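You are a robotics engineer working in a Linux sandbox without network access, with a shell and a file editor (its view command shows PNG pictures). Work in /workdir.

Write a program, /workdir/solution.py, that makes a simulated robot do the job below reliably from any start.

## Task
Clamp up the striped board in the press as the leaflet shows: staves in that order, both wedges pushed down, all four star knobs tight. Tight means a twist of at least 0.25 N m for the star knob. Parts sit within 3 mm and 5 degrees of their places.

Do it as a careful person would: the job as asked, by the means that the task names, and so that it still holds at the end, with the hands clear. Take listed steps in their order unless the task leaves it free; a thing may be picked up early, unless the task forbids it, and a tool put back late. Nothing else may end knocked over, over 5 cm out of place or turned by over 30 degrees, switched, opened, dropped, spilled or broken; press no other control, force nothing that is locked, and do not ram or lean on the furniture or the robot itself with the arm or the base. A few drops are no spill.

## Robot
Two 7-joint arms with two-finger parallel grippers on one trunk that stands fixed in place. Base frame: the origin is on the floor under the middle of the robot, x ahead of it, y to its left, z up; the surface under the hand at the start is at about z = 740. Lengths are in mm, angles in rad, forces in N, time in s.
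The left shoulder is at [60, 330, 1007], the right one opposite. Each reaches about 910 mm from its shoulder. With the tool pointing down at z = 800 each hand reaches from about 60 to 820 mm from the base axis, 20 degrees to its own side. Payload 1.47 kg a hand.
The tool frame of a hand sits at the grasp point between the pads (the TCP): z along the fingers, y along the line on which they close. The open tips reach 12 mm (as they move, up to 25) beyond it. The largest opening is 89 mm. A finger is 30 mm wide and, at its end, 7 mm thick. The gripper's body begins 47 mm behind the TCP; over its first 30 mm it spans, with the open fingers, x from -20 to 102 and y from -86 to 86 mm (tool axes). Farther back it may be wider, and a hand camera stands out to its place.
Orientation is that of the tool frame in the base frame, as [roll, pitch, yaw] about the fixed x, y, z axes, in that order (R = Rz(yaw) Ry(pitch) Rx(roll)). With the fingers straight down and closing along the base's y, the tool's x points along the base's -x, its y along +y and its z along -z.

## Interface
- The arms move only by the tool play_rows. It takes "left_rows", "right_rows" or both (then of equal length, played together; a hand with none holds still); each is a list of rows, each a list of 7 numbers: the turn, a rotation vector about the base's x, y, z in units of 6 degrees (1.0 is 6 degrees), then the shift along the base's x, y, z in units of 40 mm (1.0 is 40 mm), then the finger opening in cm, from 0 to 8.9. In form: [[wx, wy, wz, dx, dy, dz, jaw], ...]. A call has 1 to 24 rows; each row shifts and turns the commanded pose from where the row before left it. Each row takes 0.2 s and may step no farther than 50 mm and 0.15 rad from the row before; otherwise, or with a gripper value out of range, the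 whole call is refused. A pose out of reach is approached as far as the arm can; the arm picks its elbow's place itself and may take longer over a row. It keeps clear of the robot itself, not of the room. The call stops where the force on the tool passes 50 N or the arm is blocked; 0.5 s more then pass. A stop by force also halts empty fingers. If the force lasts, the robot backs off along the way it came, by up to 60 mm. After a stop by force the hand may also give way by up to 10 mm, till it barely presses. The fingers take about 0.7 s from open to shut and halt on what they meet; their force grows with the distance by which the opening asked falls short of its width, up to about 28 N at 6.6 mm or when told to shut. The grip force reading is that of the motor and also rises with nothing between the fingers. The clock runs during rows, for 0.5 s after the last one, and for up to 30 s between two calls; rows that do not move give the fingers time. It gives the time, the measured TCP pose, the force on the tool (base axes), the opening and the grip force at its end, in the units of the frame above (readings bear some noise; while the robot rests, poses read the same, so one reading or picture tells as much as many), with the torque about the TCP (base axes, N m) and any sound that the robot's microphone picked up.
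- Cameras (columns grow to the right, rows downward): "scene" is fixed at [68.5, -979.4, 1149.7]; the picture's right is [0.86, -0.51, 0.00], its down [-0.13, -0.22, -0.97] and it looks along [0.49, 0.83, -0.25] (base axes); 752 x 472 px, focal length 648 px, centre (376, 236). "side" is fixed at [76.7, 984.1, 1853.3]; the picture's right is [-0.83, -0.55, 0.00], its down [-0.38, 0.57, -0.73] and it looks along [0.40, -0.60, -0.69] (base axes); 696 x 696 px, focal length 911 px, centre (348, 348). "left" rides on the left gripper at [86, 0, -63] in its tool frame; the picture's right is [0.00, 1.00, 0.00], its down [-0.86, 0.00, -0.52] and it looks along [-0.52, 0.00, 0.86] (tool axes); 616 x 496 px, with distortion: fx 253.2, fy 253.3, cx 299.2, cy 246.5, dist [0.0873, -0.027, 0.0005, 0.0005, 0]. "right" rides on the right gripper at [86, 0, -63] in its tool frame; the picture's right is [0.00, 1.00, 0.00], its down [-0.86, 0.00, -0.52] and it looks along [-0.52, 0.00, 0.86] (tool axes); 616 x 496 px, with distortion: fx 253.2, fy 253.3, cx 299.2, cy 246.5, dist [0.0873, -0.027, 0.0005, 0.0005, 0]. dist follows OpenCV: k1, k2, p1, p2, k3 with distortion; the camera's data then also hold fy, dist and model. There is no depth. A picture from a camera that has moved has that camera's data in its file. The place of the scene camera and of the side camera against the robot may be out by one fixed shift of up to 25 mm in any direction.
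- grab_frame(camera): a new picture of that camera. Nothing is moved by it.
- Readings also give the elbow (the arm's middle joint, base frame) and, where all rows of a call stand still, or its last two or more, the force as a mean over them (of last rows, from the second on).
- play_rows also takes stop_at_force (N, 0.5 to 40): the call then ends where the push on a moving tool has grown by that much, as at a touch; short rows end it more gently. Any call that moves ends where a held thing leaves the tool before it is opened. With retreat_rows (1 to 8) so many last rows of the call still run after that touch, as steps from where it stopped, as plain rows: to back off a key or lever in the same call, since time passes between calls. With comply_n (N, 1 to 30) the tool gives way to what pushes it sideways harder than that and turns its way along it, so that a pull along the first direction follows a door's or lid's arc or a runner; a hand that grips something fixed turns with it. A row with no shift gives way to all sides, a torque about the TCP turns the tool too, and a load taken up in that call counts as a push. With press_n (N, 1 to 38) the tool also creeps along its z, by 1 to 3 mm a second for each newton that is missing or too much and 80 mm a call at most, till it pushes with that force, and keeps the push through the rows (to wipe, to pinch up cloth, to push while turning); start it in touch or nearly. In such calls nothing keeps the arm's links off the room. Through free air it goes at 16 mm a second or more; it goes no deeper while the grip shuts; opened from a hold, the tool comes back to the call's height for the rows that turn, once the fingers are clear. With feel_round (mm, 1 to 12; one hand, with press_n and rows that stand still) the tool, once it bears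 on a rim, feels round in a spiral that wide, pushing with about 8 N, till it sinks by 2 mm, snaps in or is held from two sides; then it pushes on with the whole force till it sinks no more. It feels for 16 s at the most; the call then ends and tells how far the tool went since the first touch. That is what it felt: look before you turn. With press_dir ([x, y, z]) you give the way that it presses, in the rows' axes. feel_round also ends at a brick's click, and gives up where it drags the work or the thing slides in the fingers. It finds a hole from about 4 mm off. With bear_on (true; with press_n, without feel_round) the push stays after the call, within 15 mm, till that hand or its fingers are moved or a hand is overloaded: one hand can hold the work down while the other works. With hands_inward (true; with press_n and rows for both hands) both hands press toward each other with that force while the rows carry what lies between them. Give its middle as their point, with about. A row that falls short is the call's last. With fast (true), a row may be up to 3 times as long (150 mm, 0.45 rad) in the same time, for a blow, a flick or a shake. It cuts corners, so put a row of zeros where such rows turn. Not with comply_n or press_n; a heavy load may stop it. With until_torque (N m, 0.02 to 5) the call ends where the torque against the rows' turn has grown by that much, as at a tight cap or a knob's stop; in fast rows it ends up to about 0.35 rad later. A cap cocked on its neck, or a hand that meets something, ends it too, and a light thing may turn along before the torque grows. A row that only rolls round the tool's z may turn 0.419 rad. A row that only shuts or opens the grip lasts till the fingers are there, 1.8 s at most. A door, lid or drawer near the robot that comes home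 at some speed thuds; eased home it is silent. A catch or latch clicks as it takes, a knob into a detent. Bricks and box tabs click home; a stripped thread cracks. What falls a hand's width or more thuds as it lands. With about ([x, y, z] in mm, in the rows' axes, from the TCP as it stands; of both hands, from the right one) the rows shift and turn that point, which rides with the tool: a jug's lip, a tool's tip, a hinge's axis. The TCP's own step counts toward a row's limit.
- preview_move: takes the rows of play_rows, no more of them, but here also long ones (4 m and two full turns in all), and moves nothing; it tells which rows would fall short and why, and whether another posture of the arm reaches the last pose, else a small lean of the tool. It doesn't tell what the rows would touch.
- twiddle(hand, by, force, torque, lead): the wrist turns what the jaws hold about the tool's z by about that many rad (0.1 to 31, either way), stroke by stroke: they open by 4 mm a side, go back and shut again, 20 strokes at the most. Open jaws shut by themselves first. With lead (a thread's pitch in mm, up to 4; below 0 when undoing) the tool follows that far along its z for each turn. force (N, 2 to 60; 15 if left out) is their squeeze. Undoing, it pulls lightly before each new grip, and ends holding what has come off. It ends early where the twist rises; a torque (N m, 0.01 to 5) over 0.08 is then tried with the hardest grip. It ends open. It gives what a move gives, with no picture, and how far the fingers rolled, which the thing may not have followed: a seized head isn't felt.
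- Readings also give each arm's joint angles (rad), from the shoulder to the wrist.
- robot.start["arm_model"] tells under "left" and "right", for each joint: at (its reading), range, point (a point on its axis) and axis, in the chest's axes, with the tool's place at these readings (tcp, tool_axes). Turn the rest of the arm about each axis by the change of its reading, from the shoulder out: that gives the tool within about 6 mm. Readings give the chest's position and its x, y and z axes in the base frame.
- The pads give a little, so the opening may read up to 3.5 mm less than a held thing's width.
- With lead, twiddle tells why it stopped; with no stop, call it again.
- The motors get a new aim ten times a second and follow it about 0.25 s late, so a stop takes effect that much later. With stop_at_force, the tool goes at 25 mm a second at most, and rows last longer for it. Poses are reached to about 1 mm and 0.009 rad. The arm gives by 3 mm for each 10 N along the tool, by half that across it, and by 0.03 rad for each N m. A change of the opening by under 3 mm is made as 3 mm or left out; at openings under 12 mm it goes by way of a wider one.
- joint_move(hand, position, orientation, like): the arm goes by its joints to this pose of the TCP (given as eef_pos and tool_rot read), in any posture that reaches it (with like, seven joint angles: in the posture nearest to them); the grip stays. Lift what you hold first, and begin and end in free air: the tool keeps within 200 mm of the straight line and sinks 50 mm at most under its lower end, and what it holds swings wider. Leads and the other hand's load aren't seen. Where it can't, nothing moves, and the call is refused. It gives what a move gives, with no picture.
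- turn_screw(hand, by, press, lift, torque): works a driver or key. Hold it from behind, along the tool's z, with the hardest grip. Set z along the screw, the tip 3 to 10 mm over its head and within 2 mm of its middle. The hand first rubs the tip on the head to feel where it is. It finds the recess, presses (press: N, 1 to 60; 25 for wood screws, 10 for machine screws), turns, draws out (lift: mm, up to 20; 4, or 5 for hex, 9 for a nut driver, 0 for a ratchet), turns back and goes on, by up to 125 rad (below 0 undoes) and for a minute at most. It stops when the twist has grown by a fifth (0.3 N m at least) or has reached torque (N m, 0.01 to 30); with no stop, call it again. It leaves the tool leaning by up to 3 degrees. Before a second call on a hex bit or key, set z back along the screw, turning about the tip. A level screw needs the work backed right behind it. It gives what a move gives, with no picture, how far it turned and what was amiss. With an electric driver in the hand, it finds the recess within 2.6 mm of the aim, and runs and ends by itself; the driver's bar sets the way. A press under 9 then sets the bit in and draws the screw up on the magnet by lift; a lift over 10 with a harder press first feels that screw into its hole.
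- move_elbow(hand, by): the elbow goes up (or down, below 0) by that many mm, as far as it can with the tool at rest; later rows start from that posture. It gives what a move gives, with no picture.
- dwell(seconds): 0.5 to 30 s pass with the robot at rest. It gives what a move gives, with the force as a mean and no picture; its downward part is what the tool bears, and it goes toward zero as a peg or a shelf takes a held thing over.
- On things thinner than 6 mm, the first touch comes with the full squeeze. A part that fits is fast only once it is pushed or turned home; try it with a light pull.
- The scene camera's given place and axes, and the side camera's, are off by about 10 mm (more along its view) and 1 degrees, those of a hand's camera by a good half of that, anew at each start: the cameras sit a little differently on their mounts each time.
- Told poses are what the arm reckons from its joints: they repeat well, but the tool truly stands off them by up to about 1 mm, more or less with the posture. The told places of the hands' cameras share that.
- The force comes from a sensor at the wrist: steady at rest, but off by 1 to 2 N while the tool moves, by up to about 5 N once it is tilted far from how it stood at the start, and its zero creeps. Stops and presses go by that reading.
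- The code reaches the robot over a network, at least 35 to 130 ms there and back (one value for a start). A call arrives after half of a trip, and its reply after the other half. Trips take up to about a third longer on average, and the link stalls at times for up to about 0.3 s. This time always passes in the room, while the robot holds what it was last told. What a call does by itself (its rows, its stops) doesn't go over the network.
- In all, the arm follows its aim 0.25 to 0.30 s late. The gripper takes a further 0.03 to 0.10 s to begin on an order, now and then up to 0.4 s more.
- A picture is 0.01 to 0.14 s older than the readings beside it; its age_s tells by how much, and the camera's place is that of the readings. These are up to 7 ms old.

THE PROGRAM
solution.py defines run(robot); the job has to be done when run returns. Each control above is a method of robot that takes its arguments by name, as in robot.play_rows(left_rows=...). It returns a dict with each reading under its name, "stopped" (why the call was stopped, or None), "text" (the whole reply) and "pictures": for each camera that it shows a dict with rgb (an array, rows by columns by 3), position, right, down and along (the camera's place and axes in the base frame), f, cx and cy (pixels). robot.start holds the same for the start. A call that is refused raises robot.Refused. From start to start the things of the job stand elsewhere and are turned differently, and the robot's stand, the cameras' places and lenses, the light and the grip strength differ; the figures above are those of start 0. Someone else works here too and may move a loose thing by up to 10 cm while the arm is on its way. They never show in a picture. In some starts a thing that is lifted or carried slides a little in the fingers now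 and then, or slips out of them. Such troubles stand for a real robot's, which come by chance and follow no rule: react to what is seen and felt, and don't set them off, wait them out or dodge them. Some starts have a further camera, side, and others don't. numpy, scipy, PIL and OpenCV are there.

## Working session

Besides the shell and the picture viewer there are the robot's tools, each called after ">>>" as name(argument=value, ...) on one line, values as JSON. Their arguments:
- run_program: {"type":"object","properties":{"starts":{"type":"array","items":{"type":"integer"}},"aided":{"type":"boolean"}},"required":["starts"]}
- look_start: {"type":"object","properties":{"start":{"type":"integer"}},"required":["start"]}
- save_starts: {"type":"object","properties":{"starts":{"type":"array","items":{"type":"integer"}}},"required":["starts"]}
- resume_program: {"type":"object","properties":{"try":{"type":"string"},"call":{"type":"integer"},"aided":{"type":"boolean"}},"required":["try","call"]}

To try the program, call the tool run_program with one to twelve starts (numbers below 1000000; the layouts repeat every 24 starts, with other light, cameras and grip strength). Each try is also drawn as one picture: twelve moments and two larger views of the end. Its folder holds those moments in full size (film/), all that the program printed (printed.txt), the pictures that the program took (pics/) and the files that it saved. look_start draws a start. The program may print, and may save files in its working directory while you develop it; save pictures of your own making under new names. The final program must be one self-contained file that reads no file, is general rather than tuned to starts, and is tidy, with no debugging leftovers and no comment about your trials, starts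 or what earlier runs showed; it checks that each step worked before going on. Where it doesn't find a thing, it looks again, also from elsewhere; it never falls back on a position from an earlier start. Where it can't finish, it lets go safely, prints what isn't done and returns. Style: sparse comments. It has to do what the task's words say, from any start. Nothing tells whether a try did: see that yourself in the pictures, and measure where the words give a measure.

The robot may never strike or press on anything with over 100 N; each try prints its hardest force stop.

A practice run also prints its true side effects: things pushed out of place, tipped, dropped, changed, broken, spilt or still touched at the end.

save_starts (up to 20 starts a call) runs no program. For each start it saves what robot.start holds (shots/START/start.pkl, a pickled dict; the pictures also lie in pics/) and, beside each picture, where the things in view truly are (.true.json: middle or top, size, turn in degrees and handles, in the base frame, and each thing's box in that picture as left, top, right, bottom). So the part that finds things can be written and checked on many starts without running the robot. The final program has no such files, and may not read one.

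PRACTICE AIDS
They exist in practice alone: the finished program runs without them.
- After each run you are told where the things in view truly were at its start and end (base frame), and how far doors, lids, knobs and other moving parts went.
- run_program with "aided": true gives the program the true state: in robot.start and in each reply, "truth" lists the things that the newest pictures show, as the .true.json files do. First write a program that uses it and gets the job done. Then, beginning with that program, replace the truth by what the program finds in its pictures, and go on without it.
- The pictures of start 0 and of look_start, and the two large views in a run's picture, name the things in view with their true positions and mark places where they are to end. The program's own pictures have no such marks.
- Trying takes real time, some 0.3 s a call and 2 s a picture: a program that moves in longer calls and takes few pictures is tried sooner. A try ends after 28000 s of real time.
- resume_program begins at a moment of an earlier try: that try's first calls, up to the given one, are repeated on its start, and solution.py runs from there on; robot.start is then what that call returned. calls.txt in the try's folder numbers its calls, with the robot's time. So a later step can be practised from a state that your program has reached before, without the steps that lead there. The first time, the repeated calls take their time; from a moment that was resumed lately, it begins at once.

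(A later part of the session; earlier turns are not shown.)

```bash
cd /workdir; ls; wc -l src/*.py; cat lg.sh sm.sh; ls runs 2>/dev/null | tail -30
```

```text
build.py
dev
lg.sh
mont.py
pics
runs
shots
sm.sh
solution.py
src
start0
t1.py
t_tri.py
tmp
tools_a.py
tools_b.py
  285 src/a_geo.py
  532 src/b_vis.py
  155 src/c_arm.py
  242 src/d_plan.py
  742 src/e_job.py
 1956 total
#!/bin/bash
# usage: lg.sh run from to
awk -v a=$2 -v b=$3 '$1+0>=a && $1+0<=b' /workdir/runs/$1/log.txt | grep -v -e ' grab ' -e ' view ' | sed -e "s/stopped in row \([0-9]*\) ([a-z]* hand): the/STOP\1/" -e "s/force on the tool changed by as much as was asked/force/" -e "s/; the commanded pose is now the measured one//" -e "s/stop_at_force/saf/" -e 's/  */ /g' | cut -c1-190
#!/bin/bash
# usage: sm.sh runprefix width lines : events of each run
for d in /workdir/runs/$1*; do echo "== $(basename $d) $(tail -1 $d/log.txt | cut -c1-40)"; grep -e TROUBLE -e ' EXC' -e Error -e ' located' -e ' drag ' $d/log.txt | grep -v 'slipped out' | sed 's/  */ /g' | cut -c1-${2:-130} | head -${3:-12}; done
019_start135
019_start136
019_start137
019_start138
019_start140
021_start137
022_start146
022_start149
022_start150
022_start151
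022_start152
022_start157
022_start159
022_start161
022_start163
022_start165
022_start166
022_start167
023_start169
023_start171
023_start173
023_start174
023_start175
023_start178
023_start181
023_start182
023_start183
023_start185
023_start187
023_start191
```

```bash
cd /workdir; cat src/e_job.py
```

```text
from d_plan import *
# ---------------------------------------------------------------- the job

class Job:
    def __init__(self, robot):
        self.readings, self.troubles = dict(robot.start), (Trouble, robot.Refused)
        self.left, self.right = self.arms = [Arm(robot, side, self.readings) for side in ("left", "right")]
        self.things, self.press, self.table = [], None, None
        self.lost = []  # things that are no longer where they were last known
        self.active, self.held, self.hold, self.width, self.origin = None, None, None, 0.0, None
        self.knobs = {}
        self.packed = 0.0  # width of the staves that lie against the fence

    def others(self, *things):
        return [thing for thing in self.things if thing not in things and thing is not self.held]

    def spare(self, kind):
        return [thing for thing in self.things if thing.kind is kind and thing.loose]

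    def missing(self, kind):
        return STOCK.get(kind, 1) - sum(thing.kind is kind for thing in self.things)

    def lose(self, thing):
        self.things.remove(thing)
        self.lost.append(thing)

    def on_press(self, thing):
        return (footprint(thing.kind, thing.pose) & footprint(PRESS, self.press.pose)).sum() > 20

    # ------------------------------------------------------------ moving

    def use(self, arm):
        if self.active not in (None, arm):
            self.park(self.active)
        self.active = arm

    def park(self, arm):
        home = tool_pose(410, arm.shoulder[1] + 280 * arm.sign, TABLE + 260, 0.6 * arm.sign)
        self.cross(arm, home, None if self.held else 89)
        if arm.tangled():
            arm.untangle(home)
            self.check_hold(arm)

    def travel(self, arm, goal, opening=None):
        if arm.tangled() and not self.held:
            self.park(arm)
        self.cross(arm, goal, opening)
        if difference(arm.pose, goal)[0] > 5:
            self.move(arm, goal)
        if np.greater(difference(arm.pose, goal), (8, 0.06)).any():
            self.park(arm)
            raise Trouble("the hand fell short")

    def cross(self, arm, goal, opening):
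        """Goes up, across and down to the goal, as low as is clear."""
        start, others = arm.target, self.others()
        hands = [hand_shape(gap) for gap in {arm.gap, arm.gap if opening is None else opening}]
        lowest = max(start[2, 3], goal[2, 3])
        for z, draw_in in [(z, d) for z in np.arange(lowest, max(lowest, TABLE + 300) + 1, 14) for d in (0, 0.15, 0.3)]:
            a, b = (arm.within_reach(raised(T, z - T[2, 3])) for T in (start, goal))
            inner = [frame(T[:3, :3], T[:3, 3] + draw_in * (arm.shoulder - T[:3, 3]) * (1, 1, 0)) for T in (a, b)]
            via = [a, *inner, b] if draw_in else [a, b]
            path = np.array([arm.pose_at(q) for q in arm.steps(arm.coordinates(a), via[1:], 15, 0.1)])
            room = min(clearance(path, hand, others).min() for hand in hands)
            if self.held:
                room = min(room, clearance(path @ inv(self.hold), self.held.kind.shape, others).min())
            if room > 12:
                break
        else:
            raise Trouble("no clear way for the hand")
        note("travel", arm.side, z, draw_in, goal)
        if z - start[2, 3] > 5 and start[2, 3] < TABLE + 130:
            self.move(arm, via.pop(0), stride=30)
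        arm.lift_elbow()
        self.move(arm, *via, goal, opening=opening)

    def move(self, arm, *poses, **options):
        stopped = arm.go(*poses, **options)
        self.check_hold(arm)
        if stopped:
            raise Trouble(f"the hand was stopped: {stopped}")

    def check_hold(self, arm):
        if self.held:
            self.held.pose = arm.pose @ inv(self.hold)
            if arm.gap < self.width - 5:
                thing, self.held = self.held, None
                self.lose(thing)
                raise Trouble(f"the {thing.kind.name} slipped out")

    # ------------------------------------------------------------ looking

    def look_from(self, arm, x, y, height, yaw=0, tilt=30):
        self.use(arm)
        self.travel(arm, arm.within_reach(tool_pose(x, y, TABLE + height, rad(yaw), rad(tilt))), 89)
        return arm.look()

    def overview(self, arm):
        stands = [(400, 420, 15), (720, 440, 30), (590, 130, 30)] if arm is self.left else [(400, -350, 15), (720, -330, 30), (450, 0, 20)]
        return [self.look_from(arm, x, y, 250, 0, tilt) for x, y, tilt in stands]

    def sight_press(self, arm):
        """Looks over the table and calibrates the arm's camera on the press. Returns the views and the press's pose."""
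        views, near = self.overview(arm), self.press and self.press.pose
        press = find_press(views, near)
        for x, y in ((620, 250), (620, -150), (480, 100)):
            if press is None:
                views.append(self.look_from(arm, x, y, 270))
                press = find_press(views, near)
        if press is None:
            self.arms.reverse()  # the other camera may see it better
            raise Trouble("the press was not found")
        x, y, _ = apply(press, (-120, 0, 0))
        views += [self.look_from(arm, x, y + 15 * (arm.sign - 1), 160, yaw, 15) for yaw in (-80, 80)]
        seen = {view: pose for view in views[2:] if (pose := find_press([view], press)) is not None}
        press, support = calibrate(list(seen), list(seen.values())) if len(seen) > 1 else (None, 0)
        note("press", press, support, inv(CAMERA) @ arm.eye.mount)
        if support < 0.6:
            arm.eye = Eye()
            raise Trouble("the press was not seen well enough")
        self.press = Thing(PRESS, press)
        return views, press

    def survey(self):
        """Finds the press and the parts, and makes both arms agree on where the press is."""
        sightings = [self.sight_press(arm) for arm in self.arms]
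        pose, views = mean_on_table([press for _, press in sightings]), []
        for arm, (own, press) in zip(self.arms, sightings):
            bias = apply(pose, (-90, 0, 0)) - apply(press, (-90, 0, 0))
            arm.bias, arm.aim[:3] = arm.bias + bias, arm.aim[:3] + bias
            for view in own:
                view.tool = frame(p=bias) @ view.tool
                view.refresh()
            views += own
        self.press = Thing(PRESS, pose)
        self.things, self.table = [self.press], find_table(views, pose)
        leaflet = find_leaflet(views, pose)
        if leaflet is not None:
            self.things.append(Thing(LEAFLET, leaflet))
        self.find_missing(views)

    def open_area(self, without=None):
        """The part of the grid where the table is free."""
        area = self.table.copy()
        for thing in self.others(without):
            area &= ~footprint(thing.kind, thing.pose)
        return area

    def find_missing(self, views):
        for kind in (HOLDER, *STOCK):
            if self.missing(kind):
                self.things += find_parts(kind, views, self.open_area(), self.others(), self.missing(kind))

    def update(self, view, near):
        """Measures the loose things near a point anew, and looks for those that are no longer where they were."""
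        gone = []
        for thing in self.others():
            if thing.loose and norm((thing.at - near)[:2]) < 90 + thing.kind.half[0] and showing([view], thing.at):
                guesses = [thing.pose] + [thing.pose @ flat(0, 0, 0, pi)] * (thing.kind is WEDGE)
                merit, pose = judge_on_table(thing.kind, guesses, [view], self.others(thing))
                note("update", thing.kind.name, merit, pose, pose[:3, 3] - thing.at)
                if merit > thing.kind.sure:
                    thing.pose = pose
                else:
                    gone.append(thing)
        for thing in gone:
            self.lose(thing)
        self.find_missing([view])
        note("view", view, self)

    def look_round(self, kind, point):
        """Looks from three sides for a thing that may lie any way about a point."""
        arm = min(self.arms,
                  key=lambda arm: np.interp(norm((point - arm.shoulder)[:2]), (160, 360, 560, 1560), (600, 0, 0, 1000)) - 120 * (arm is self.active))
        bearing = heading(point - arm.shoulder)
        x, y, _ = apply(flat(*arm.shoulder, bearing), (max(norm((point - arm.shoulder)[:2]) - 40, 340), 0, 0))
        yaws = sorted((-70, 0, 70), reverse=bool(arm.twist(arm.target) > 0))
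        views = [self.look_from(arm, x, y, 170, np.degrees(bearing) + yaw, 15) for yaw in yaws]
        merit, pose = locate(kind, views, self.others(), point, 200)
        note("located", kind.name, merit, pose)
        if merit > max(kind.sure, 0.55):
            self.things.append(Thing(kind, pose))
        self.find_missing(views)
        note("view", views[-1], self)

    def recover(self):
        """Looks for the lost things where they were last known."""
        while self.lost:
            thing = self.lost[-1]
            if thing.kind in STOCK and self.missing(thing.kind):
                note("dropped", thing.kind.name, thing.pose)
                self.look_round(thing.kind, thing.at)
            self.lost.pop()

    def search(self, kind):
        """Looks over the whole table until a spare thing of the kind is known."""
        views = []
        for arm in sorted(self.arms, key=lambda arm: arm is not self.active):
            views += self.overview(arm)
            self.find_missing(views)
            if self.spare(kind):
                return
        points = [np.array((x, y, TABLE)) for x in (420, 760) for y in (-380, -80, 220, 520)]
        hints = [locate(kind, showing(views, point), self.others(), point, 190) for point in points if showing(views, point)]
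        for merit, pose in sorted(hints, key=lambda hint: -hint[0])[:3]:
            if merit > 0.3 and not self.spare(kind):
                self.look_round(kind, pose[:3, 3])
        if not self.spare(kind):
            raise Trouble(f"no {kind.name} was found")

    # ------------------------------------------------------------ choosing

    def spots(self, thing, rest=None):
        """Free places on the table to set a thing down, upright unless a rest is given; the handiest first."""
        kind, spots = thing.kind, []
        rest = kind.rests[0] if rest is None else rest
        room = cv2.distanceTransform(self.open_area(thing).astype(np.uint8), cv2.DIST_L2, 5) * CELL
        half, tilted = abs(rest[:3, :3]) @ kind.half, rest[2, 2] < 0.9
        along = np.linspace(-1, 1, 9)[:, None] * (half - min(half[:2])) * (1, 1, 0)
        yaws = rad(np.arange(0, 360, 15) if tilted else np.arange(0, 1 if kind is KNOB else 180 if kind.long else 360, 30))
        for x, y, yaw in product(range(340, 700, 30), range(-420, 540, 30), yaws):
            i, j, _ = ((apply(flat(x, y, 0, yaw), along) - (GRID_X[0, 0], GRID_Y[0, 0], 0)) / CELL).astype(int).T
            margin = room[i, j].min() - min(half[:2])
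            if margin > 20:
                cost = np.hypot(x - 450, y - self.press.at[1] / 2) / 100 + max(55 - margin, 0) / 8
                spots.append((flat(x, y, 0, yaw) @ rest, cost + abs(wrap(yaw)) * (kind is WEDGE and not tilted)))
        return sorted(spots, key=lambda spot: spot[1])

    def direct(self, thing, goals, others):
        plans = [Picks(arm, thing, others).plan(goals) for arm in self.arms]
        for plan in filter(None, plans):
            plan.cost += 0.8 * (plan.arm is not self.active)
        return cheapest(plans)

    def by_way_of_table(self, thing, spots, goals=None, rough=False):
        """A plan that sets the thing down on a spot, from where it can be taken straight to one of the goals."""
        others, plans = self.others(thing), []
        picks = [p for p in (Picks(arm, thing, others, rough) for arm in self.arms) if len(p.costs)]
        for spot in spots if picks else ():
            plan = cheapest(p.plan([spot]) for p in picks)
            onward = plan and (self.direct(Thing(thing.kind, spot[0]), goals, others) if goals else plan)
            if onward:
                plan.cost, plan.final = plan.cost + onward.cost + 6, False
                plans.append(plan)
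                if len(plans) == 5:
                    break
        return cheapest(plans)

    def choose(self, things, goals):
        plans = [plan for plan in (self.direct(thing, goals, self.others(thing)) for thing in things) if plan]
        if min([plan.cost for plan in plans], default=np.inf) > 13:
            plans += filter(None, (self.by_way_of_table(thing, self.spots(thing)[:80], goals) for thing in things))
        return min(plans, key=lambda plan: plan.cost - plan.thing.at[0] / 120, default=None)

    def righting(self, thing):
        """A plan that sets a toppled thing down a quarter turn nearer to upright."""
        if thing.toppled == 1:
            return self.by_way_of_table(thing, self.spots(thing))
        return self.by_way_of_table(thing, self.spots(thing, thing.kind.rests[1]), self.spots(thing)[:100])

    def spots_as_it_lies(self, thing):
        return self.spots(thing, thing.kind.on_table(flat(0, 0, 0, -heading(thing.pose[:3, 0]))[:3, :3] @ thing.pose[:3, :3]))[:300]

    def lifting_out(self, thing):
        """A plan that takes a thing however it can be taken, and sets it down as it is on a free spot."""
        return self.by_way_of_table(thing, self.spots_as_it_lies(thing), rough=True)

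    # ------------------------------------------------------------ handling

    def stand_off(self, arm, tool):
        """Where the camera has a good look at what the tool is about to touch."""
        return arm.within_reach(raised(tool, 62) @ flat(0, 0, -35))

    def still_there(self, arm, thing, tool):
        """Has a close look before the tool goes to a thing. Returns how far it lies off, or None if it was moved."""
        self.use(arm)
        self.travel(arm, self.stand_off(arm, tool), 89)
        before = thing.pose
        self.update(arm.look(), thing.at)
        shift, turn = difference(before, thing.pose)
        if thing in self.things and shift < 8 and (turn < 0.3 or thing.kind is KNOB):
            return frame(p=thing.at - before[:3, 3]) if thing.kind is KNOB else thing.pose @ inv(before)

    def take(self, kind, goals):
        """Picks up a thing of the kind so that it can be set on one of the goals. Returns the arm."""
        if self.held:  # an attempt went wrong, so the hold is not to be trusted
            thing = self.held
            self.put_aside()
            self.lose(thing)
        for _ in range(14):
            self.recover()
            if not self.spare(kind):
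                self.search(kind)
            astray = [thing for thing in self.things if thing.loose and thing.kind in STOCK and (thing.toppled or self.on_press(thing))]
            things = astray[:1] or self.spare(kind)
            plan = self.righting(things[0]) if things[0].toppled else things[0].kind is kind and self.choose(things, goals)
< truncated lines 297-442 >
...ce(spot, pose)[0])[2, 3]
        self.move(arm, raised(pose @ self.hold, 30))
        self.lower(arm, raised(pose, -2), 26, 3, stride=2.5)
        self.release(arm, pose, 18, 50)

    def put_aside(self):
        spots = self.spots(self.held)[:80]
        self.set_down(self.active, spots if self.way_to_put(spots) else self.spots_as_it_lies(self.held))

    # ------------------------------------------------------------ steps

    def in_press(self, x, y, z, yaw=0.0):
        return self.press.pose @ flat(x, y, z, yaw)

    def off_place(self, thing, place):
        """How a thing lies against its place: shifts along the press's axes, and the turn."""
        return (thing.at - place[:3, 3]) @ self.press.pose[:3, :3], thing.kind.apart(thing.pose, place)[1]

    def found_at(self, kind, place, low, high, turn):
        """A spare thing that already lies about a place, within bounds along the press's axes, or None."""
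        if not self.held:
            self.recover()
            for thing in self.spare(kind):
                shift, angle = self.off_place(thing, place)
                if (low < shift).all() and (shift < high).all() and angle < turn:
                    return thing

    def confirm(self, thing, place, most=3.5):
        """Looks whether a thing sits in its place."""
        view, others = self.active.look(), self.others(thing)
        there, _ = judge(thing.kind, [place], [view], others, sigma=(0.3, 0.3, 0, 0, 0, 0.2), reaches=(4, 3, 2))
        merit, thing.pose = judge(thing.kind, [place], [view], others, sigma=(3, 3, 3, 3, 3, 3))
        shift, turn = self.off_place(thing, place)
        note("confirm", thing.kind.name, there, merit, shift, turn)
        note("view", view, self)
        if there < max(merit - 0.08, 0.5) and (merit < 0.45 or norm(shift) > most or turn > 0.08):
            self.lose(thing)
            raise Trouble(f"the {thing.kind.name} is not in its place")
        thing.pose, thing.loose = place, False

    def lay_stave(self, kind):
        width = 2 * kind.half[1]
        place = self.in_press(-self.packed - width / 2, 0, BED + 11, pi / 2)
        stave = self.found_at(kind, place, (self.packed + width - 125, -5, -3.5), (4, 5, 3.5), 0.2)
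        if not stave:
            gaps = [gap for gap in (11, 13, 18, 28, 40, 55, 70, 85) if self.packed + gap + width < 159.5]
            goals = [(frame(p=-gap * self.press.pose[:3, 0]) @ place, gap / 40) for gap in gaps]
            arm = self.take(kind, goals)
            stave, pose = self.held, self.line_up(arm, goals, 36)
            for side in (0, 1.8, -1.8, 3.6, -3.6):
                if self.lower(arm, pose @ flat(side, 0, 0), 26 if side == 0 else 16, 3) < 6:
                    break
            else:
                arm.rise(25)
                raise Trouble("the stave came down on something")
            self.release(arm, pose, 3.5)
        self.push_home(stave, place)
        self.confirm(stave, place)
        self.packed += width

    def push_home(self, stave, place):
        """Pushes a stave along the bed until it lies against the fence or the stave before it."""
        half, others = stave.kind.half[1], self.others(stave)
        x0, x1 = (apply(inv(self.press.pose), T[:3, 3])[0] - half - 45 * abs(T[:3, 0] @ self.press.pose[:3, 0]) for T in (stave.pose, place))
        choices = []
        for arm in self.arms:
            for opening, opening_cost in ((60, 0), (0, 1.5)):
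                for tilt in TILTS[:7]:
                    tip = finger_reach(opening)
                    front, low = tip * np.sin(tilt) + 15 * np.cos(tilt), tip * np.cos(tilt) + 15 * np.sin(tilt)
                    start, end = (self.press.pose @ tool_pose(x - front, 0, BED + 3.5 + low, 0, tilt) for x in (x0 - 5, x1))
                    cost = strain(arm, end) + crowding([start], opening, others)[0] + 6 * tilt + opening_cost + 4 * (arm is not self.active)
                    choices.append((cost, arm, opening, start, end))
        cost, arm, opening, start, end = min(choices, key=lambda choice: choice[0])
        if not np.isfinite(cost):
            raise Trouble("the stave cannot be pushed home")
        self.use(arm)
        self.travel(arm, raised(start, 34), opening)
        self.descend(arm, start)
        ahead = self.press.pose[:3, 0]
        if not arm.go(frame(p=-4 * ahead) @ end, stride=5, stop_at_force=8):
            arm.touch(9 * ahead, 7)
        note("pushed", (end[:3, 3] - arm.pose[:3, 3]) @ ahead, arm.read("contact_force"))
        arm.go(frame(p=-4 * ahead) @ arm.pose)
        stave.pose = place
        arm.rise(60)

    def set_wedge(self, slot):
        place = self.in_press(-self.packed - 16, slot, BED + 25)
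        wedge = self.found_at(WEDGE, place, (-4, -3, -3), (3, 3, 10), 0.1)
        if wedge:
            wedge.pose, wedge.loose = place, False
            return
        arm = self.take(WEDGE, [(place, 0)])
        wedge, (ahead, across, up) = self.held, self.press.pose[:3, :3].T
        pose = self.line_up(arm, [(place, 0)], 36)
        # Between the slots there is room to feel for the last stave with the wedge's foot.
        self.move(arm, pose @ flat(-9, -slot, 36) @ self.hold)
        if arm.touch(-22 * up, 4, 4) or not arm.touch(20 * ahead, 4):
            arm.rise(25)
            raise Trouble("the wedge did not find the last stave")
        pose = pose @ flat((arm.pose @ inv(self.hold) - pose)[:3, 3] @ ahead, 0, 0)
        note("felt", inv(place) @ pose)
        self.move(arm, pose @ flat(-3, -slot, 32) @ self.hold, pose @ flat(-2, 0, 30) @ self.hold, stride=15)
        for side in (0, 1.2, -1.2, 2.4, -2.4):
            if self.lower(arm, pose @ flat(-1.5, side, 12), 15, 4, stride=1.5) < 3.5:
                break
            arm.rise(6)
        else:
            raise Trouble("the wedge did not go into its slot")
        arm.go(pose @ flat(0, side, -2) @ self.hold, stride=1.5, stop_at_force=8)
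        note("wedge", arm.pose[:3, 3] - (pose @ self.hold)[:3, 3])
        self.release(arm, place, 12, 55)
        self.confirm(wedge, place, 6)

    def press_down(self, wedge):
        choices = []
        for arm in self.arms:
            for tilt in TILTS[:5]:
                tool = wedge.pose @ fingertip((3 * (tilt == 0), 0, 25), 0, tilt)
                choices.append((strain(arm, tool) + 30 * tilt + 2 * (arm is not self.active), arm, tool))
        _, arm, tool = min(choices, key=lambda choice: choice[0])
        self.use(arm)
        self.travel(arm, raised(tool, 25), 0)
        arm.settle(raised(tool, 22))
        arm.go(raised(tool, -6), stride=2.5, stop_at_force=3)
        note("touch", arm.pose[2, 3] - tool[2, 3], arm.read("contact_force"))
        zero = arm.read("contact_force")[2]
        pressed = arm.go(raised(tool, -24), stride=1.1, stop_at_force=30) or arm.read("contact_force")[2] - zero > 18
        height = arm.pose[2, 3] - tool[2, 3]
        note("pressed", height, arm.read("contact_force"))
        arm.sync()
        arm.rise(30)
        if not pressed or height > 3:
            raise Trouble("the wedge is not down")

    def lay_bar(self, y):
        place = self.in_press(BAR_X, y, BED + 33)
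        bar, goals = self.found_at(BAR, place, (-3, -3, -3), (3, 3, 3), 0.09), [(place, 0)]
        if bar:
            bar.pose, bar.loose = place, False
            return
        arm = self.take(BAR, goals)
        bar = self.held
        pose = self.line_up(arm, goals, 50)
        for dx, dy in AROUND:
            if self.lower(arm, frame(p=(dx, dy, 0)) @ pose, 43, 4) < 3:
                break
            arm.go(raised(pose @ self.hold, 45), stride=5)
        else:
            raise Trouble("the bar did not go over the studs")
        self.release(arm, place, 12, 60)
        self.confirm(bar, place)

    def start_knob(self, stud):
        place = self.in_press(*stud, THREAD_TOP)
        knob = self.found_at(KNOB, place, (-2.5, -2.5, -10), (2.5, 2.5, 3), 0.2)
        if not knob:
            goals = [(self.in_press(*stud, STUD_TOP + 11), 0)]
            arm = self.take(KNOB, goals)
            knob, pose = self.held, self.line_up(arm, goals, 14)
            for dx, dy in AROUND:
                if self.lower(arm, frame(p=(dx, dy, -10)) @ pose, 15, 4, stride=1.2) < 6:
                    break
            else:
                raise Trouble("the knob did not go onto its stud")
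            note("started", inv(self.press.pose) @ knob.pose)
            self.release(arm, place, 12, 45)
            self.knob_height(knob)
        knob.pose = self.in_press(*stud, np.clip(knob.at[2] - TABLE, THREAD_SEAT, THREAD_TOP))
        knob.loose, self.knobs[stud] = False, knob

    def knob_height(self, knob):
        """Looks how high a knob sits on its stud."""
        view = self.active.look()
        guesses = [knob.pose @ flat(0, 0, 0, yaw) for yaw in rad(np.array((0, 15, 30, 45)))]
        merit, pose = judge(KNOB, guesses, [view], self.others(knob), sigma=(0.4, 0.4, 5, 0, 0, 20))
        note("knob", merit, inv(self.press.pose) @ pose, knob.at[2] - TABLE)
        note("view", view, self)
        if merit < 0.4:
            self.lose(knob)
            raise Trouble("the knob is not on its stud")
        return pose[2, 3] - TABLE

    def arc(self, knob):
        """The longest clockwise stroke round a knob: the arm, its first tool pose and the angle."""
        yaws, best = rad(np.arange(175, -176, -5)), (-np.inf,)
        for arm in self.arms:
            base = flat(*knob.at, arm.bearing(knob.pose))
            for tilt in TILTS[:8]:
                hold = grasp(KNOB, np.array([0, 0, 1.0]), np.array([0, -1.0, 0]), tilt, 14 + 6 * np.sin(tilt))
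                tools = np.array([base @ flat(0, 0, 0, yaw) @ hold for yaw in yaws])
                ok = arm.reaches(tools) & (clearance(tools, hand_shape(46), self.others(knob)) > 1.5)
                for a, b in np.flatnonzero(np.diff(np.r_[0, ok, 0])).reshape(-1, 2):
                    worth = np.log(b - a) - 1.5 * tilt + 0.2 * (arm is self.active)
                    best = max(best, (worth, arm, tools[a], yaws[a] - yaws[b - 1]), key=lambda choice: choice[0])
        if best[0] < 1:
            raise Trouble("there is no room to turn the knob")
        return best[1:]

    def stroke(self, arm, knob, span, torque):
        """Grips a knob and turns it by the span, or until it takes the torque. Returns the angle and the torque."""
        zero, start, yaw = arm.read("wrist_torque")[2], arm.target, arm.aim[3]
        arm.grip(0)
        if not 30 < arm.gap < 42:
            arm.grip(50)
            raise Trouble("the fingers did not close on the knob")
        angles = np.linspace(0, span, int(span / 0.27) + 2)[1:]
        path = [raised(swung(start, knob.at, -angle), -PITCH * angle / 2 / pi) for angle in angles]
        free = knob.at[2] - TABLE - PITCH * span / 2 / pi > THREAD_SEAT + 0.5
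        stopped = arm.go(*path, turn=0.3 if free else 0.1, fast=bool(free), until_torque=0.6 * torque + 0.1 * free)
        twist = arm.read("wrist_torque")[2] - zero
        for _ in range(20 if stopped else 0):
            if twist > torque or yaw - arm.aim[3] > span:
                break
            arm.go(swung(arm.target, knob.at, -0.035))
            twist = arm.read("wrist_torque")[2] - zero
        angle = yaw - arm.aim[3]
        arm.grip(50)
        return angle, twist

    def screw(self, stud, torque, height=THREAD_SEAT - 4):
        """Turns a knob clockwise until it takes the torque or is down to the height."""
        if self.knobs[stud] not in self.things:
            self.start_knob(stud)
        knob = self.knobs[stud]
        arm, tool, span = self.arc(knob)
        note("arc", arm.side, span, tool)
        self.use(arm)
        self.travel(arm, raised(tool, 40), 50)
        self.descend(arm, tool)
        while True:
            left = (knob.at[2] - TABLE - height) / PITCH * 2 * pi
            angle, twist = self.stroke(arm, knob, min(span, max(left, 0.3)), torque)
            tool, knob.pose = (raised(T, -PITCH * angle / 2 / pi) for T in (tool, knob.pose))
            note("stroke", angle, twist, knob.at[2] - TABLE)
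            if twist > torque or left - angle < 0.3:
                break
            arm.go(*[swung(tool, knob.at, -a) for a in np.linspace(angle, 0, int(angle / 0.38) + 2)[1:]], turn=0.42, fast=True)
            arm.sync()
            arm.go(tool)
        arm.rise(45)
        if twist < torque or knob.at[2] - TABLE > THREAD_SEAT + 1.5:  # else it took the torque where its thread ends
            seen = self.knob_height(knob)
            if seen > THREAD_TOP - 2 or (twist < torque and height < THREAD_SEAT):
                knob.pose[2, 3] = TABLE + np.clip(seen - 1, THREAD_SEAT, THREAD_TOP)
                raise Trouble("the knob did not go down its thread")
        knob.pose[2, 3] = TABLE + max(height, THREAD_SEAT)

    def steps(self):
        yield "find the press and the parts", self.survey
        for n, name in enumerate(ORDER):
            yield f"lay stave {n + 1} ({name})", partial(self.lay_stave, STAVES[name])
        for slot in SLOTS:
            yield "set a wedge", partial(self.set_wedge, slot)
        yield "push the wedges down", lambda: [self.press_down(t) for t in self.things * 2 if t.kind is WEDGE]
        for y in BAR_Y:
            yield "lay a bar", partial(self.lay_bar, y)
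        for y in BAR_Y:
            # One knob alone would lever the bar up, so both come down before either is tightened.
            back, front = ((x, y) for x in STUD_X)
            yield "put on a front knob", partial(self.start_knob, front)
            yield "run it down", partial(self.screw, front, SNUG, THREAD_SEAT + 1.1)
            yield "put on a back knob", partial(self.start_knob, back)
            yield "run it down", partial(self.screw, back, SNUG)
            yield "tighten the front knob", partial(self.screw, front, TIGHT)
            yield "tighten the back knob", partial(self.screw, back, TIGHT)
        yield "clear the hands", lambda: self.park(self.active)

    def let_go(self):
        """Sets down whatever is held and takes the hand away."""
        arm = self.active
        if self.held:
            with suppress(*self.troubles):
                self.put_aside()
        with suppress(*self.troubles):
            if self.held:
                arm.touch((0, 0, TABLE - self.held.at[2]), 3, 5)
                self.release(arm, self.held.pose, 12, 60)
            if arm:
                self.park(arm)

    def attempt(self, name, step):
        for _ in range(7):
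            try:
                step()
                return True
            except self.troubles as trouble:
                print(f"{name}: {trouble}")
        return False


def run(robot):
    job = Job(robot)
    steps = list(job.steps())
    for n, (name, step) in enumerate(steps):
        if not job.attempt(name, step):
            job.let_go()
            print("Not done:", "; ".join(name for name, _ in steps[n:]))
            return
    print("The board is clamped up.")
```

```bash
cd /workdir; sed -n 295,445p src/e_job.py
```

```text
            things = astray[:1] or self.spare(kind)
            plan = self.righting(things[0]) if things[0].toppled else things[0].kind is kind and self.choose(things, goals)
            if astray or kind is WEDGE:
                plan = plan or cheapest(map(self.lifting_out, things))
            if not plan:
                self.make_room(things)
            elif self.pick(plan):
                if plan.final:
                    return plan.arm
                self.set_down(plan.arm, plan.goals)
                if plan.rough or (plan.thing.toppled and plan.thing.kind is KNOB):
                    self.lose(plan.thing)
        raise Trouble(f"no {kind.name} could be picked up")

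    def descend(self, arm, tool, height=30):
        """Brings empty fingers down to a pose, feeling their way."""
        arm.settle(raised(tool, height))
        if arm.go(tool, stride=5, stop_at_force=6):
            arm.rise(60)
            raise Trouble("the fingers met something on their way down")

    def pick(self, plan):
        """Returns whether the thing was taken; it is not if a close look calls for a new plan."""
        arm, thing, tool = plan.arm, plan.thing, plan.tool
        note("plan", arm.side, thing.kind.name, plan.final, plan.cost, thing.pose, plan.tool, plan.opening, plan.goals[0][0])
        offset = self.still_there(arm, thing, tool)
        if offset is None:
            return False
        tool = offset @ tool
        if clearance([tool], hand_shape(plan.opening), self.others(thing))[0] < 0.8 or arm.stretch(tool) > arm.STRETCH + 3:
            return False
        arm.go(arm.within_reach(raised(tool, 50)), opening=plan.opening)
        try:
            self.descend(arm, tool, 34)
            arm.grip(0)
            note("gap", arm.gap, plan.width)
            least, most = plan.width + np.array((-plan.width + 9, 8) if plan.rough else (-4 - 8 * (thing.kind is WEDGE), 2.5))
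            if not least < arm.gap < most:
                arm.grip(max(plan.opening, arm.gap + 6))
                arm.rise(60)
                raise Trouble(f"the fingers did not close on the {thing.kind.name}")
        except Trouble:
            self.lose(thing)
            raise
        slip = inv(tool) @ arm.pose
        slip = nudge((slip[0, 3], 0, slip[2, 3], 0, 100 * logv(slip[:3, :3])[1], 0))
        self.held, self.hold, self.width, self.origin = thing, inv(thing.pose) @ tool @ slip, arm.gap, thing.pose
        self.move(arm, arm.within_reach(raised(arm.target, 30)), stride=10)
        return True

    def room_plans(self, things):
        """For things that cannot be picked up as they lie: the best drag, or else a plan to move a neighbour."""
        ways = [way for thing in things for way in drags(self.arms, thing, self.others(thing), self.table)]
        way = min(ways, key=lambda way: way[0], default=None)
        if way is None or way[0] > 30:
            apart = {other: min(spacing(thing, other) for thing in things) for other in self.others(*things) if other.loose}
            for other in sorted(apart, key=apart.get):
                if apart[other] < (60 if other.kind is KNOB else 120) and other.kind is not HOLDER and not other.toppled:
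                    plan = self.direct(other, self.spots(other)[:40], self.others(other))
                    if plan:
                        return None, plan
        return way, None

    def make_room(self, things):
        way, plan = self.room_plans(things)
        if way:
            self.drag(*way[1:])
        elif not plan:
            self.lose(things[0])
            raise Trouble(f"the {things[0].kind.name} cannot be reached")
        elif self.pick(plan):
            self.set_down(plan.arm, plan.goals)

    def drag(self, arm, thing, start, opening, shift):
        """Shut fingers press on the thing's top; open ones go down behind it."""
        note("drag", arm.side, thing.kind.name, thing.pose, start, opening, shift)
        offset = self.still_there(arm, thing, start)
        if offset is not None:
            start = offset @ start
            arm.go(arm.within_reach(raised(start, 50)), opening=opening)
            arm.settle(raised(start, 30 if opening else 18))
            if arm.go(raised(start, 0 if opening else -9), stride=2.5, stop_at_force=4) and not opening:
                arm.go(raised(arm.target, -3))
            arm.touch(shift * (1 + opening / 10 / norm(shift)), 12, 5)
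            thing.pose = frame(p=(arm.pose - start)[:3, 3] * (1, 1, 0) - shift * opening / 10 / norm(shift)) @ thing.pose
            arm.rise(50)

    def measure_hold(self, view):
        """Sees how the held thing sits in the fingers."""
        kind, axes = self.held.kind, view.tool[:3, :3]
        pose = view.tool @ inv(self.hold)
        guesses = [pose @ flat(0, 0, 0, yaw) for yaw in rad(np.array((0, 15, 30, 45)))] if kind is KNOB else [pose]
        level = pose[:3, :3] if kind is KNOB else flat(0, 0, 0, heading(axes[:, 1]) - pi / 2)[:3, :3]
        steady = judge(kind, guesses, [view], [], sigma=(2, 2, 0, 0, 0, 20) if kind is KNOB else (2, 0.5, 0, 0, 0, 0.5),
                       axes=level, reaches=(7, 5, 3, 2))
        slid = judge(kind, guesses, [view], [], sigma=(4, 0.5, 4, 0.5, 8, 0.5), axes=axes, reaches=(14, 10, 7, 5, 3, 2))
        merit, fitted = slid if slid[0] > steady[0] + (0.17 if kind in (WEDGE, KNOB) else 0.03) else steady
        note("hold", steady[0], inv(pose) @ steady[1], slid[0], inv(pose) @ slid[1], "slid" if fitted is slid[1] else "")
        if merit > 0.4:
            self.held.pose, self.hold = fitted, inv(fitted) @ view.tool

    def way_to_put(self, goals):
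        return best_put(self.active, self.held.kind, self.hold[None], np.array([self.width]), np.zeros(1), goals, self.others())

    def line_up(self, arm, goals, height):
        """Holds the thing a little above a goal and measures it against the press. Returns its pose at the goal."""
        for _ in range(4):
            best = self.way_to_put(goals)
            if best is None:
                raise Trouble(f"the {self.held.kind.name} cannot be set in its place as it is held")
            goal = best[2]
            hover = arm.within_reach(raised(goal @ self.hold, height))
            self.travel(arm, hover)
            view = arm.look()
            before = self.hold
            self.measure_hold(view)
            press, support, amount = refit(PRESS, self.press.pose, [view], self.others(self.press) + [self.held],
                                           sigma=(1, 1, 0, 0, 0, 0.4), reaches=(6, 4, 3, 2))
            note("local press", support, amount, inv(self.press.pose) @ press)
            note("view", view, self)
            if self.held.kind is KNOB:
                goal = goal @ flat(0, 0, 0, heading((before @ inv(self.hold))[:3, 0]))
            shift, turn = difference(raised(goal @ self.hold, height), hover)
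            if shift < 8 and turn < 0.06:
                near = norm((goal[:3, 3] - apply(press, (-90, 0, 0)))[:2]) < 160
                return press @ inv(self.press.pose) @ goal if near and support > 0.4 and amount > 30 else goal
        raise Trouble(f"the {self.held.kind.name} keeps sliding in the fingers")

    def lower(self, arm, pose, start, force, stride=2.0):
        """Lowers the held thing from a height above the pose onto it. Returns how far above it it stopped."""
        tool = pose @ self.hold
        arm.settle(raised(tool, start))
        self.check_hold(arm)
        arm.go(tool, stride=stride, stop_at_force=force)
        self.check_hold(arm)
        note("lower", arm.pose[:3, 3] - tool[:3, 3])
        return arm.pose[2, 3] - tool[2, 3]

    def release(self, arm, pose, play=5, height=35):
        arm.grip(self.width + play)
        self.held.pose, self.held = pose, None
        arm.rise(height)

    def set_down(self, arm, spots):
        """Sets the held thing on a spot or, if none suits its hold, back where it was."""
        spots = spots + [(self.origin, 50)]
        pose = self.line_up(arm, [(raised(pose, rise), cost + rise) for pose, cost in spots for rise in (0, 3, 8)], 60)
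        pose[2, 3] = min((spot for spot, _ in spots), key=lambda spot: difference(spot, pose)[0])[2, 3]
        self.move(arm, raised(pose @ self.hold, 30))
        self.lower(arm, raised(pose, -2), 26, 3, stride=2.5)
        self.release(arm, pose, 18, 50)
```

```bash
cd /workdir; grep -n -i -e wedge runs/023_start182/log.txt | sed 's/  */ /g' | cut -c1-220 | grep -v ' view ' | head -40
```

```text
59: 34 62.1 found wedge 0.94 <897.1 -258.8 765.0 | 0.0 0.0 -155.6> 0.91
60: 34 62.1 found wedge 0.67 <717.2 -113.9 765.0 | 0.0 0.0 106.6> 0.76
448: 270 410.3 STEP 8 set a wedge
449: 270 410.3 plan right wedge True 1.01 <717.2 -113.9 765.0 | 0.0 0.0 106.6> <717.2 -113.9 793.0 y106.6 t0.0> 46.00 <618.7 58.0 783.0 | 0.0 0.0 -0.1>
457: 275 422.1 update wedge 0.66 <716.5 -110.7 765.0 | 0.0 0.0 103.9> [-0.6 3.2 0. ]
487: 293 449.1 wedge [0. 0.5 1. ]
492: 297 452.8 confirm wedge 0.65 0.84 [-0.6 0. 1.5] 0.01
494: 297 452.8 STEP 9 set a wedge
495: 297 452.8 plan right wedge False 14.80 <897.1 -258.8 765.0 | 0.0 0.0 -155.6> <890.6 -261.7 796.8 y24.4 t40.0> 46.00 <370.0 90.0 765.0 | 0.0 0.0 0.0>
501: 301 459.4 update wedge 0.98 <896.3 -258.5 765.0 | 0.0 0.0 25.2> [-0.8 0.3 0. ]
503: 301 459.4 plan right wedge True 6.02 <896.3 -258.5 765.0 | 0.0 0.0 25.2> <889.9 -261.5 796.3 y25.2 t45.0> 46.00 <618.9 142.0 783.0 | 0.0 0.0 -0.1>
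508: 304 461.6 update wedge 0.99 <896.7 -258.4 765.0 | 0.0 0.0 25.8> [0.3 0.1 0. ]
536: 321 493.6 wedge [-1.4 0.5 7.5]
541: 325 496.8 confirm wedge 0.84 0.97 [-0.7 0.3 -0.3] 0.00
543: 325 496.8 STEP 10 push the wedges down
```

```bash
cd /workdir; sed -n 448,495p runs/023_start182/log.txt | sed 's/  */ /g' | cut -c1-200; grep -n -i -e wedge runs/023_start187/log.txt | sed 's/  */ /g' | cut -c1-220 | grep -v ' view ' | head -30; cat dev/load.py; cat dev/show.py
```

```text
 270 410.3 STEP 8 set a wedge
 270 410.3 plan right wedge True 1.01 <717.2 -113.9 765.0 | 0.0 0.0 106.6> <717.2 -113.9 793.0 y106.6 t0.0> 46.00 <618.7 58.0 783.0 | 0.0 0.0 -0.1>
 270 410.3 travel left 1000.00 0 <410.0 610.0 1000.0 y34.4 t0.0>
 271 412.4 . l 6 <615.5 100.4 999.3 y-0.4 t0.3> F [ 0.1 0.2 -0.8] T -0.01 0.00 0.01 g 0.0 
 272 416.1 . l 15 <409.3 610.0 1000.0 y34.3 t0.4> F [0.1 0. 0.2] T 0.01 0.01 0.00 g 88.3 
 272 416.1 travel right 1000.00 0 <717.2 -113.9 890.0 y106.6 t0.0>
 273 421.3 . r 23 <719.2 -113.0 892.6 y107.0 t0.1> F [ 0.2 -0.2 1.1] T 0.03 0.02 0.00 g 89.0 
 274 422.1 . r 1 <718.5 -113.1 889.8 y107.0 t0.2> F [ 0.1 -0.3 -0.2] T 0.04 0.02 0.00 g 89.0 
 275 422.1 . grab right
 275 422.1 update wedge 0.66 <716.5 -110.7 765.0 | 0.0 0.0 103.9> [-0.6 3.2 0. ]
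 275 422.1 update knob 0.86 <713.3 -199.3 771.0 | 0.0 0.0 -15.3> [-0.5 -0.5 0. ]
 275 422.1 view v0275.jpg
 276 423.4 . r 2 <717.4 -109.7 842.4 y104.3 t0.3> F [-0.3 -0.1 0.2] T 0.02 -0.02 0.00 g 46.4 
 277 424.4 . r 2 <717.4 -109.4 826.9 y104.3 t0.3> F [ 0.1 -0.1 0. ] T 0.03 0.01 0.00 g 46.4 
 278 425.2 . r 1 <717.7 -111.0 827.2 y103.8 t0.2> F [-0.3 0. 0. ] T 0.00 -0.05 0.00 g 46.4 
 278 425.2 settle [ 0.4 -0.2 0.2] [-0.1 0.3 -0.3]
 279 427.2 . r 7 <717.6 -110.9 792.6 y103.8 t0.2> F [ 0. -0.1 0.1] T 0.02 0.00 0.00 g 46.4 {'stop_at_force': 6} 
 280 428.2 . r 1 <717.5 -110.9 792.7 y103.8 t0.2> F [ 0. -0.1 -0.1] T -0.01 0.01 0.00 g 24.0 
 280 428.2 gap 24.00 24.00
 281 429.4 . r 3 <717.6 -110.4 822.8 y103.8 t0.2> F [-0.2 -0.3 -0.3] T 0.05 -0.03 -0.01 g 24.0 
 281 429.4 travel right 846.70 0 <618.5 58.0 846.7 y-0.1 t0.1>
 282 430.4 . r 1 <717.8 -111.0 846.3 y103.8 t0.2> F [ 0. -0.3 -0.1] T 0.04 0.00 0.00 g 24.0 
 283 434.0 . r 15 <619.6 57.1 846.0 y-0.1 t0.2> F [ 0.2 0.1 -0.4] T -0.02 0.03 0.00 g 24.0 
 284 434.8 . r 1 <619.8 57.1 846.1 y0.0 t0.2> F [ 0. 0.1 -0.5] T -0.02 0.00 0.00 g 24.0 
 285 434.8 . grab right
 285 434.8 hold 0.73 <2.5 0.1 0.0 | -0.0 -0.0 0.0> 0.72 <3.6 -0.1 1.3 | 0.0 0.3 -0.0> 
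 285 434.8 local press 0.84 246.50 <-0.5 -0.5 0.0 | 0.0 0.0 -0.2>
 285 434.8 view v0285.jpg
 286 436.1 . r 2 <607.4 99.3 845.5 y-0.5 t0.3> F [-0.5 0.4 -0.1] T -0.05 -0.03 0.00 g 24.0 
 287 437.9 . r 6 <608.0 98.6 823.8 y-0.5 t0.2> F [ 0.2 -0.1 -0.4] T 0.02 0.03 0.00 g 24.0 {'stop_at_force': 4} 
 288 440.5 . r 20 <614.2 99.0 823.2 y-0.4 t0.5> F [-0.9 0.2 -0.3] T -0.01 0.03 0.01 g 24.0 {'stop_at_force': 4} stopped in row 10 (right hand): the force on the tool changed by as much as was asked; t
 288 440.5 felt <-2.9 0.0 0.0 | 0.0 0.0 -0.2>
 289 442.1 . r 5 <611.6 57.7 840.9 y-0.4 t0.7> F [-0.1 -0.2 -0.5] T 0.03 0.00 0.00 g 24.0 
 290 442.9 . r 1 <612.3 58.1 838.7 y-0.4 t0.7> F [-0.2 0.1 -0.5] T -0.01 -0.03 0.00 g 24.0 
 291 443.7 . r 1 <612.4 57.9 837.2 y-0.4 t0.5> F [ 0. 0. -0.5] T -0.01 -0.01 0.00 g 24.0 
 291 443.7 settle [ 0. 0.1 -0.5] [-0.1 -0.6 -0.4]
 292 446.3 . r 10 <612.5 58.4 822.6 y-0.4 t0.5> F [ 0. 0.1 -0.5] T -0.01 0.00 0.00 g 24.0 {'stop_at_force': 4} 
 292 446.3 lower [ 0.1 0.6 -0.1]
 293 449.1 . r 10 <613.9 58.3 811.7 y-0.2 t0.5> F [0.8 0.4 3.5] T -0.01 0.07 0.11 g 24.0 {'stop_at_force': 8} 
 293 449.1 wedge [0. 0.5 1. ]
 294 450.6 . r 1 <613.9 58.2 811.6 y-0.1 t0.5> F [ 0.1 -0.3 -0.1] T 0.04 0.02 0.00 g 35.8 
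 295 451.9 . r 4 <613.1 57.3 863.6 y-0.1 t0.5> F [ 0.1 -0.3 -0.3] T 0.04 0.02 0.00 g 35.8 
 296 452.8 . r 1 <613.1 57.7 863.6 y-0.1 t0.5> F [-0.2 0.2 -0.3] T -0.03 -0.03 -0.01 g 35.8 
 297 452.8 . grab right
 297 452.8 confirm wedge 0.65 0.84 [-0.6 0. 1.5] 0.01
 297 452.8 view v0297.jpg
 297 452.8 STEP 9 set a wedge
 297 452.8 plan right wedge False 14.80 <897.1 -258.8 765.0 | 0.0 0.0 -155.6> <890.6 -261.7 796.8 y24.4 t40.0> 46.00 <370.0 90.0 765.0 | 0.0 0.0 0.0>
60: 35 64.8 found wedge 0.88 <367.6 -114.3 765.0 | 0.0 0.0 164.2> 0.86
61: 35 64.8 found wedge 0.67 <631.2 -374.6 765.0 | 0.0 0.0 -177.4> 0.73
577: 349 582.1 STEP 8 set a wedge
578: 349 582.1 plan right wedge True 1.56 <367.6 -114.3 765.0 | 0.0 0.0 164.2> <367.6 -114.3 793.0 y164.2 t0.0> 46.00 <568.8 107.6 783.0 | 0.0 0.0 0.1>
587: 355 596.2 update wedge 0.93 <366.9 -114.1 765.0 | 0.0 0.0 164.9> [-0.7 0.3 0. ]
616: 373 628.4 wedge [-0.4 0.3 1.6]
621: 377 632.3 confirm wedge 0.65 0.89 [-1.5 -0.1 0.8] 0.02
623: 377 632.3 STEP 9 set a wedge
624: 377 632.3 plan right wedge False 7.93 <631.2 -374.6 765.0 | 0.0 0.0 -177.4> <631.2 -374.6 793.0 y2.6 t0.0> 46.00 <430.0 90.0 765.0 | 0.0 0.0 0.0>
631: 381 638.2 update wedge 0.64 <631.6 -374.8 765.0 | 0.0 0.0 -178.0> [ 0.4 -0.2 0. ]
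661: 401 666.0 plan left wedge True 0.80 <430.0 90.0 765.0 | 0.0 0.0 0.0> <430.0 90.0 793.0 y-0.0 t0.0> 46.00 <568.7 191.6 783.0 | 0.0 0.0 0.1>
670: 407 680.7 update wedge 0.59 <427.8 90.0 765.0 | 0.0 0.0 0.5> [-2.2 0. 0. ]
700: 426 707.5 wedge [-0.7 -0.1 8.7]
705: 430 711.0 confirm wedge 0.53 0.73 [ 0.7 -0.9 -0.1] 0.00
707: 430 711.0 STEP 10 push the wedges down
from off import *
from harness import *
import e_job as M
from e_job import *
H.M=M
class Fake:
    Refused=KeyError
    start=pickle.load(open('/workdir/shots/0/start.pkl','rb'))
def rundir(run): return sorted(glob.glob(f'/workdir/runs/{run}*'))[0] if '/' not in run else run
def world(run,k):
    job=M.Job(Fake); restore(job,f'{rundir(run)}/state{k:02d}.pkl'); return job
def view(run,n,job):
    d=rundir(run); p,r,truth=pickle.load(open(f'{d}/g{n:04d}.pkl','rb')); p['rgb']=cv2.imread(f'{d}/g{n:04d}.png')[...,::-1].copy()
    h=min(('left','right'),key=lambda h:norm(np.array(p['position'])-r[h+'_eef_pos']))
    v=View(p,getattr(job,h).eye,frame(Rotation.from_euler('xyz',r[h+'_tool_rot']).as_matrix(),r[h+'_eef_pos']+getattr(job,h).bias),r[h+'_finger_gap']); v.truth=truth; v.hand=h; v.rgb=p['rgb']; return v
def shots(run): return sorted(int(f[-8:-4]) for f in glob.glob(rundir(run)+'/g*.pkl'))
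"""show.py run n1 n2 ... [crop x y z size] : montage of raw pictures, cropped round a point"""
from load import *
run=sys.argv[1]; a=sys.argv[2:]; j=world(run,1); P=None
if 'at' in a: i=a.index('at'); P=np.array(list(map(float,a[i+1:i+4]))); S=int(a[i+4]) if len(a)>i+4 else 80; a=a[:i]
out=[]
for n in map(int,a):
    v=view(run,n,j); im=v.rgb[...,::-1]
    if P is not None:
        u,w=v.pixels(apply(inv(v.pose),P)); im=cv2.resize(cv2.getRectSubPix(np.ascontiguousarray(im),(2*S,2*S),(float(u),float(w))),(400,400),interpolation=cv2.INTER_CUBIC)
    im=im.copy(); cv2.putText(im,str(n),(5,20),0,.6,(0,0,255),2); out.append(im)
k=4 if P is not None else 3; k=min(k,len(out)); out+=[out[0]*0]*(-len(out)%k)
cv2.imwrite('/workdir/tmp/a.png',np.vstack([np.hstack(out[i:i+k]) for i in range(0,len(out),k)]))
```

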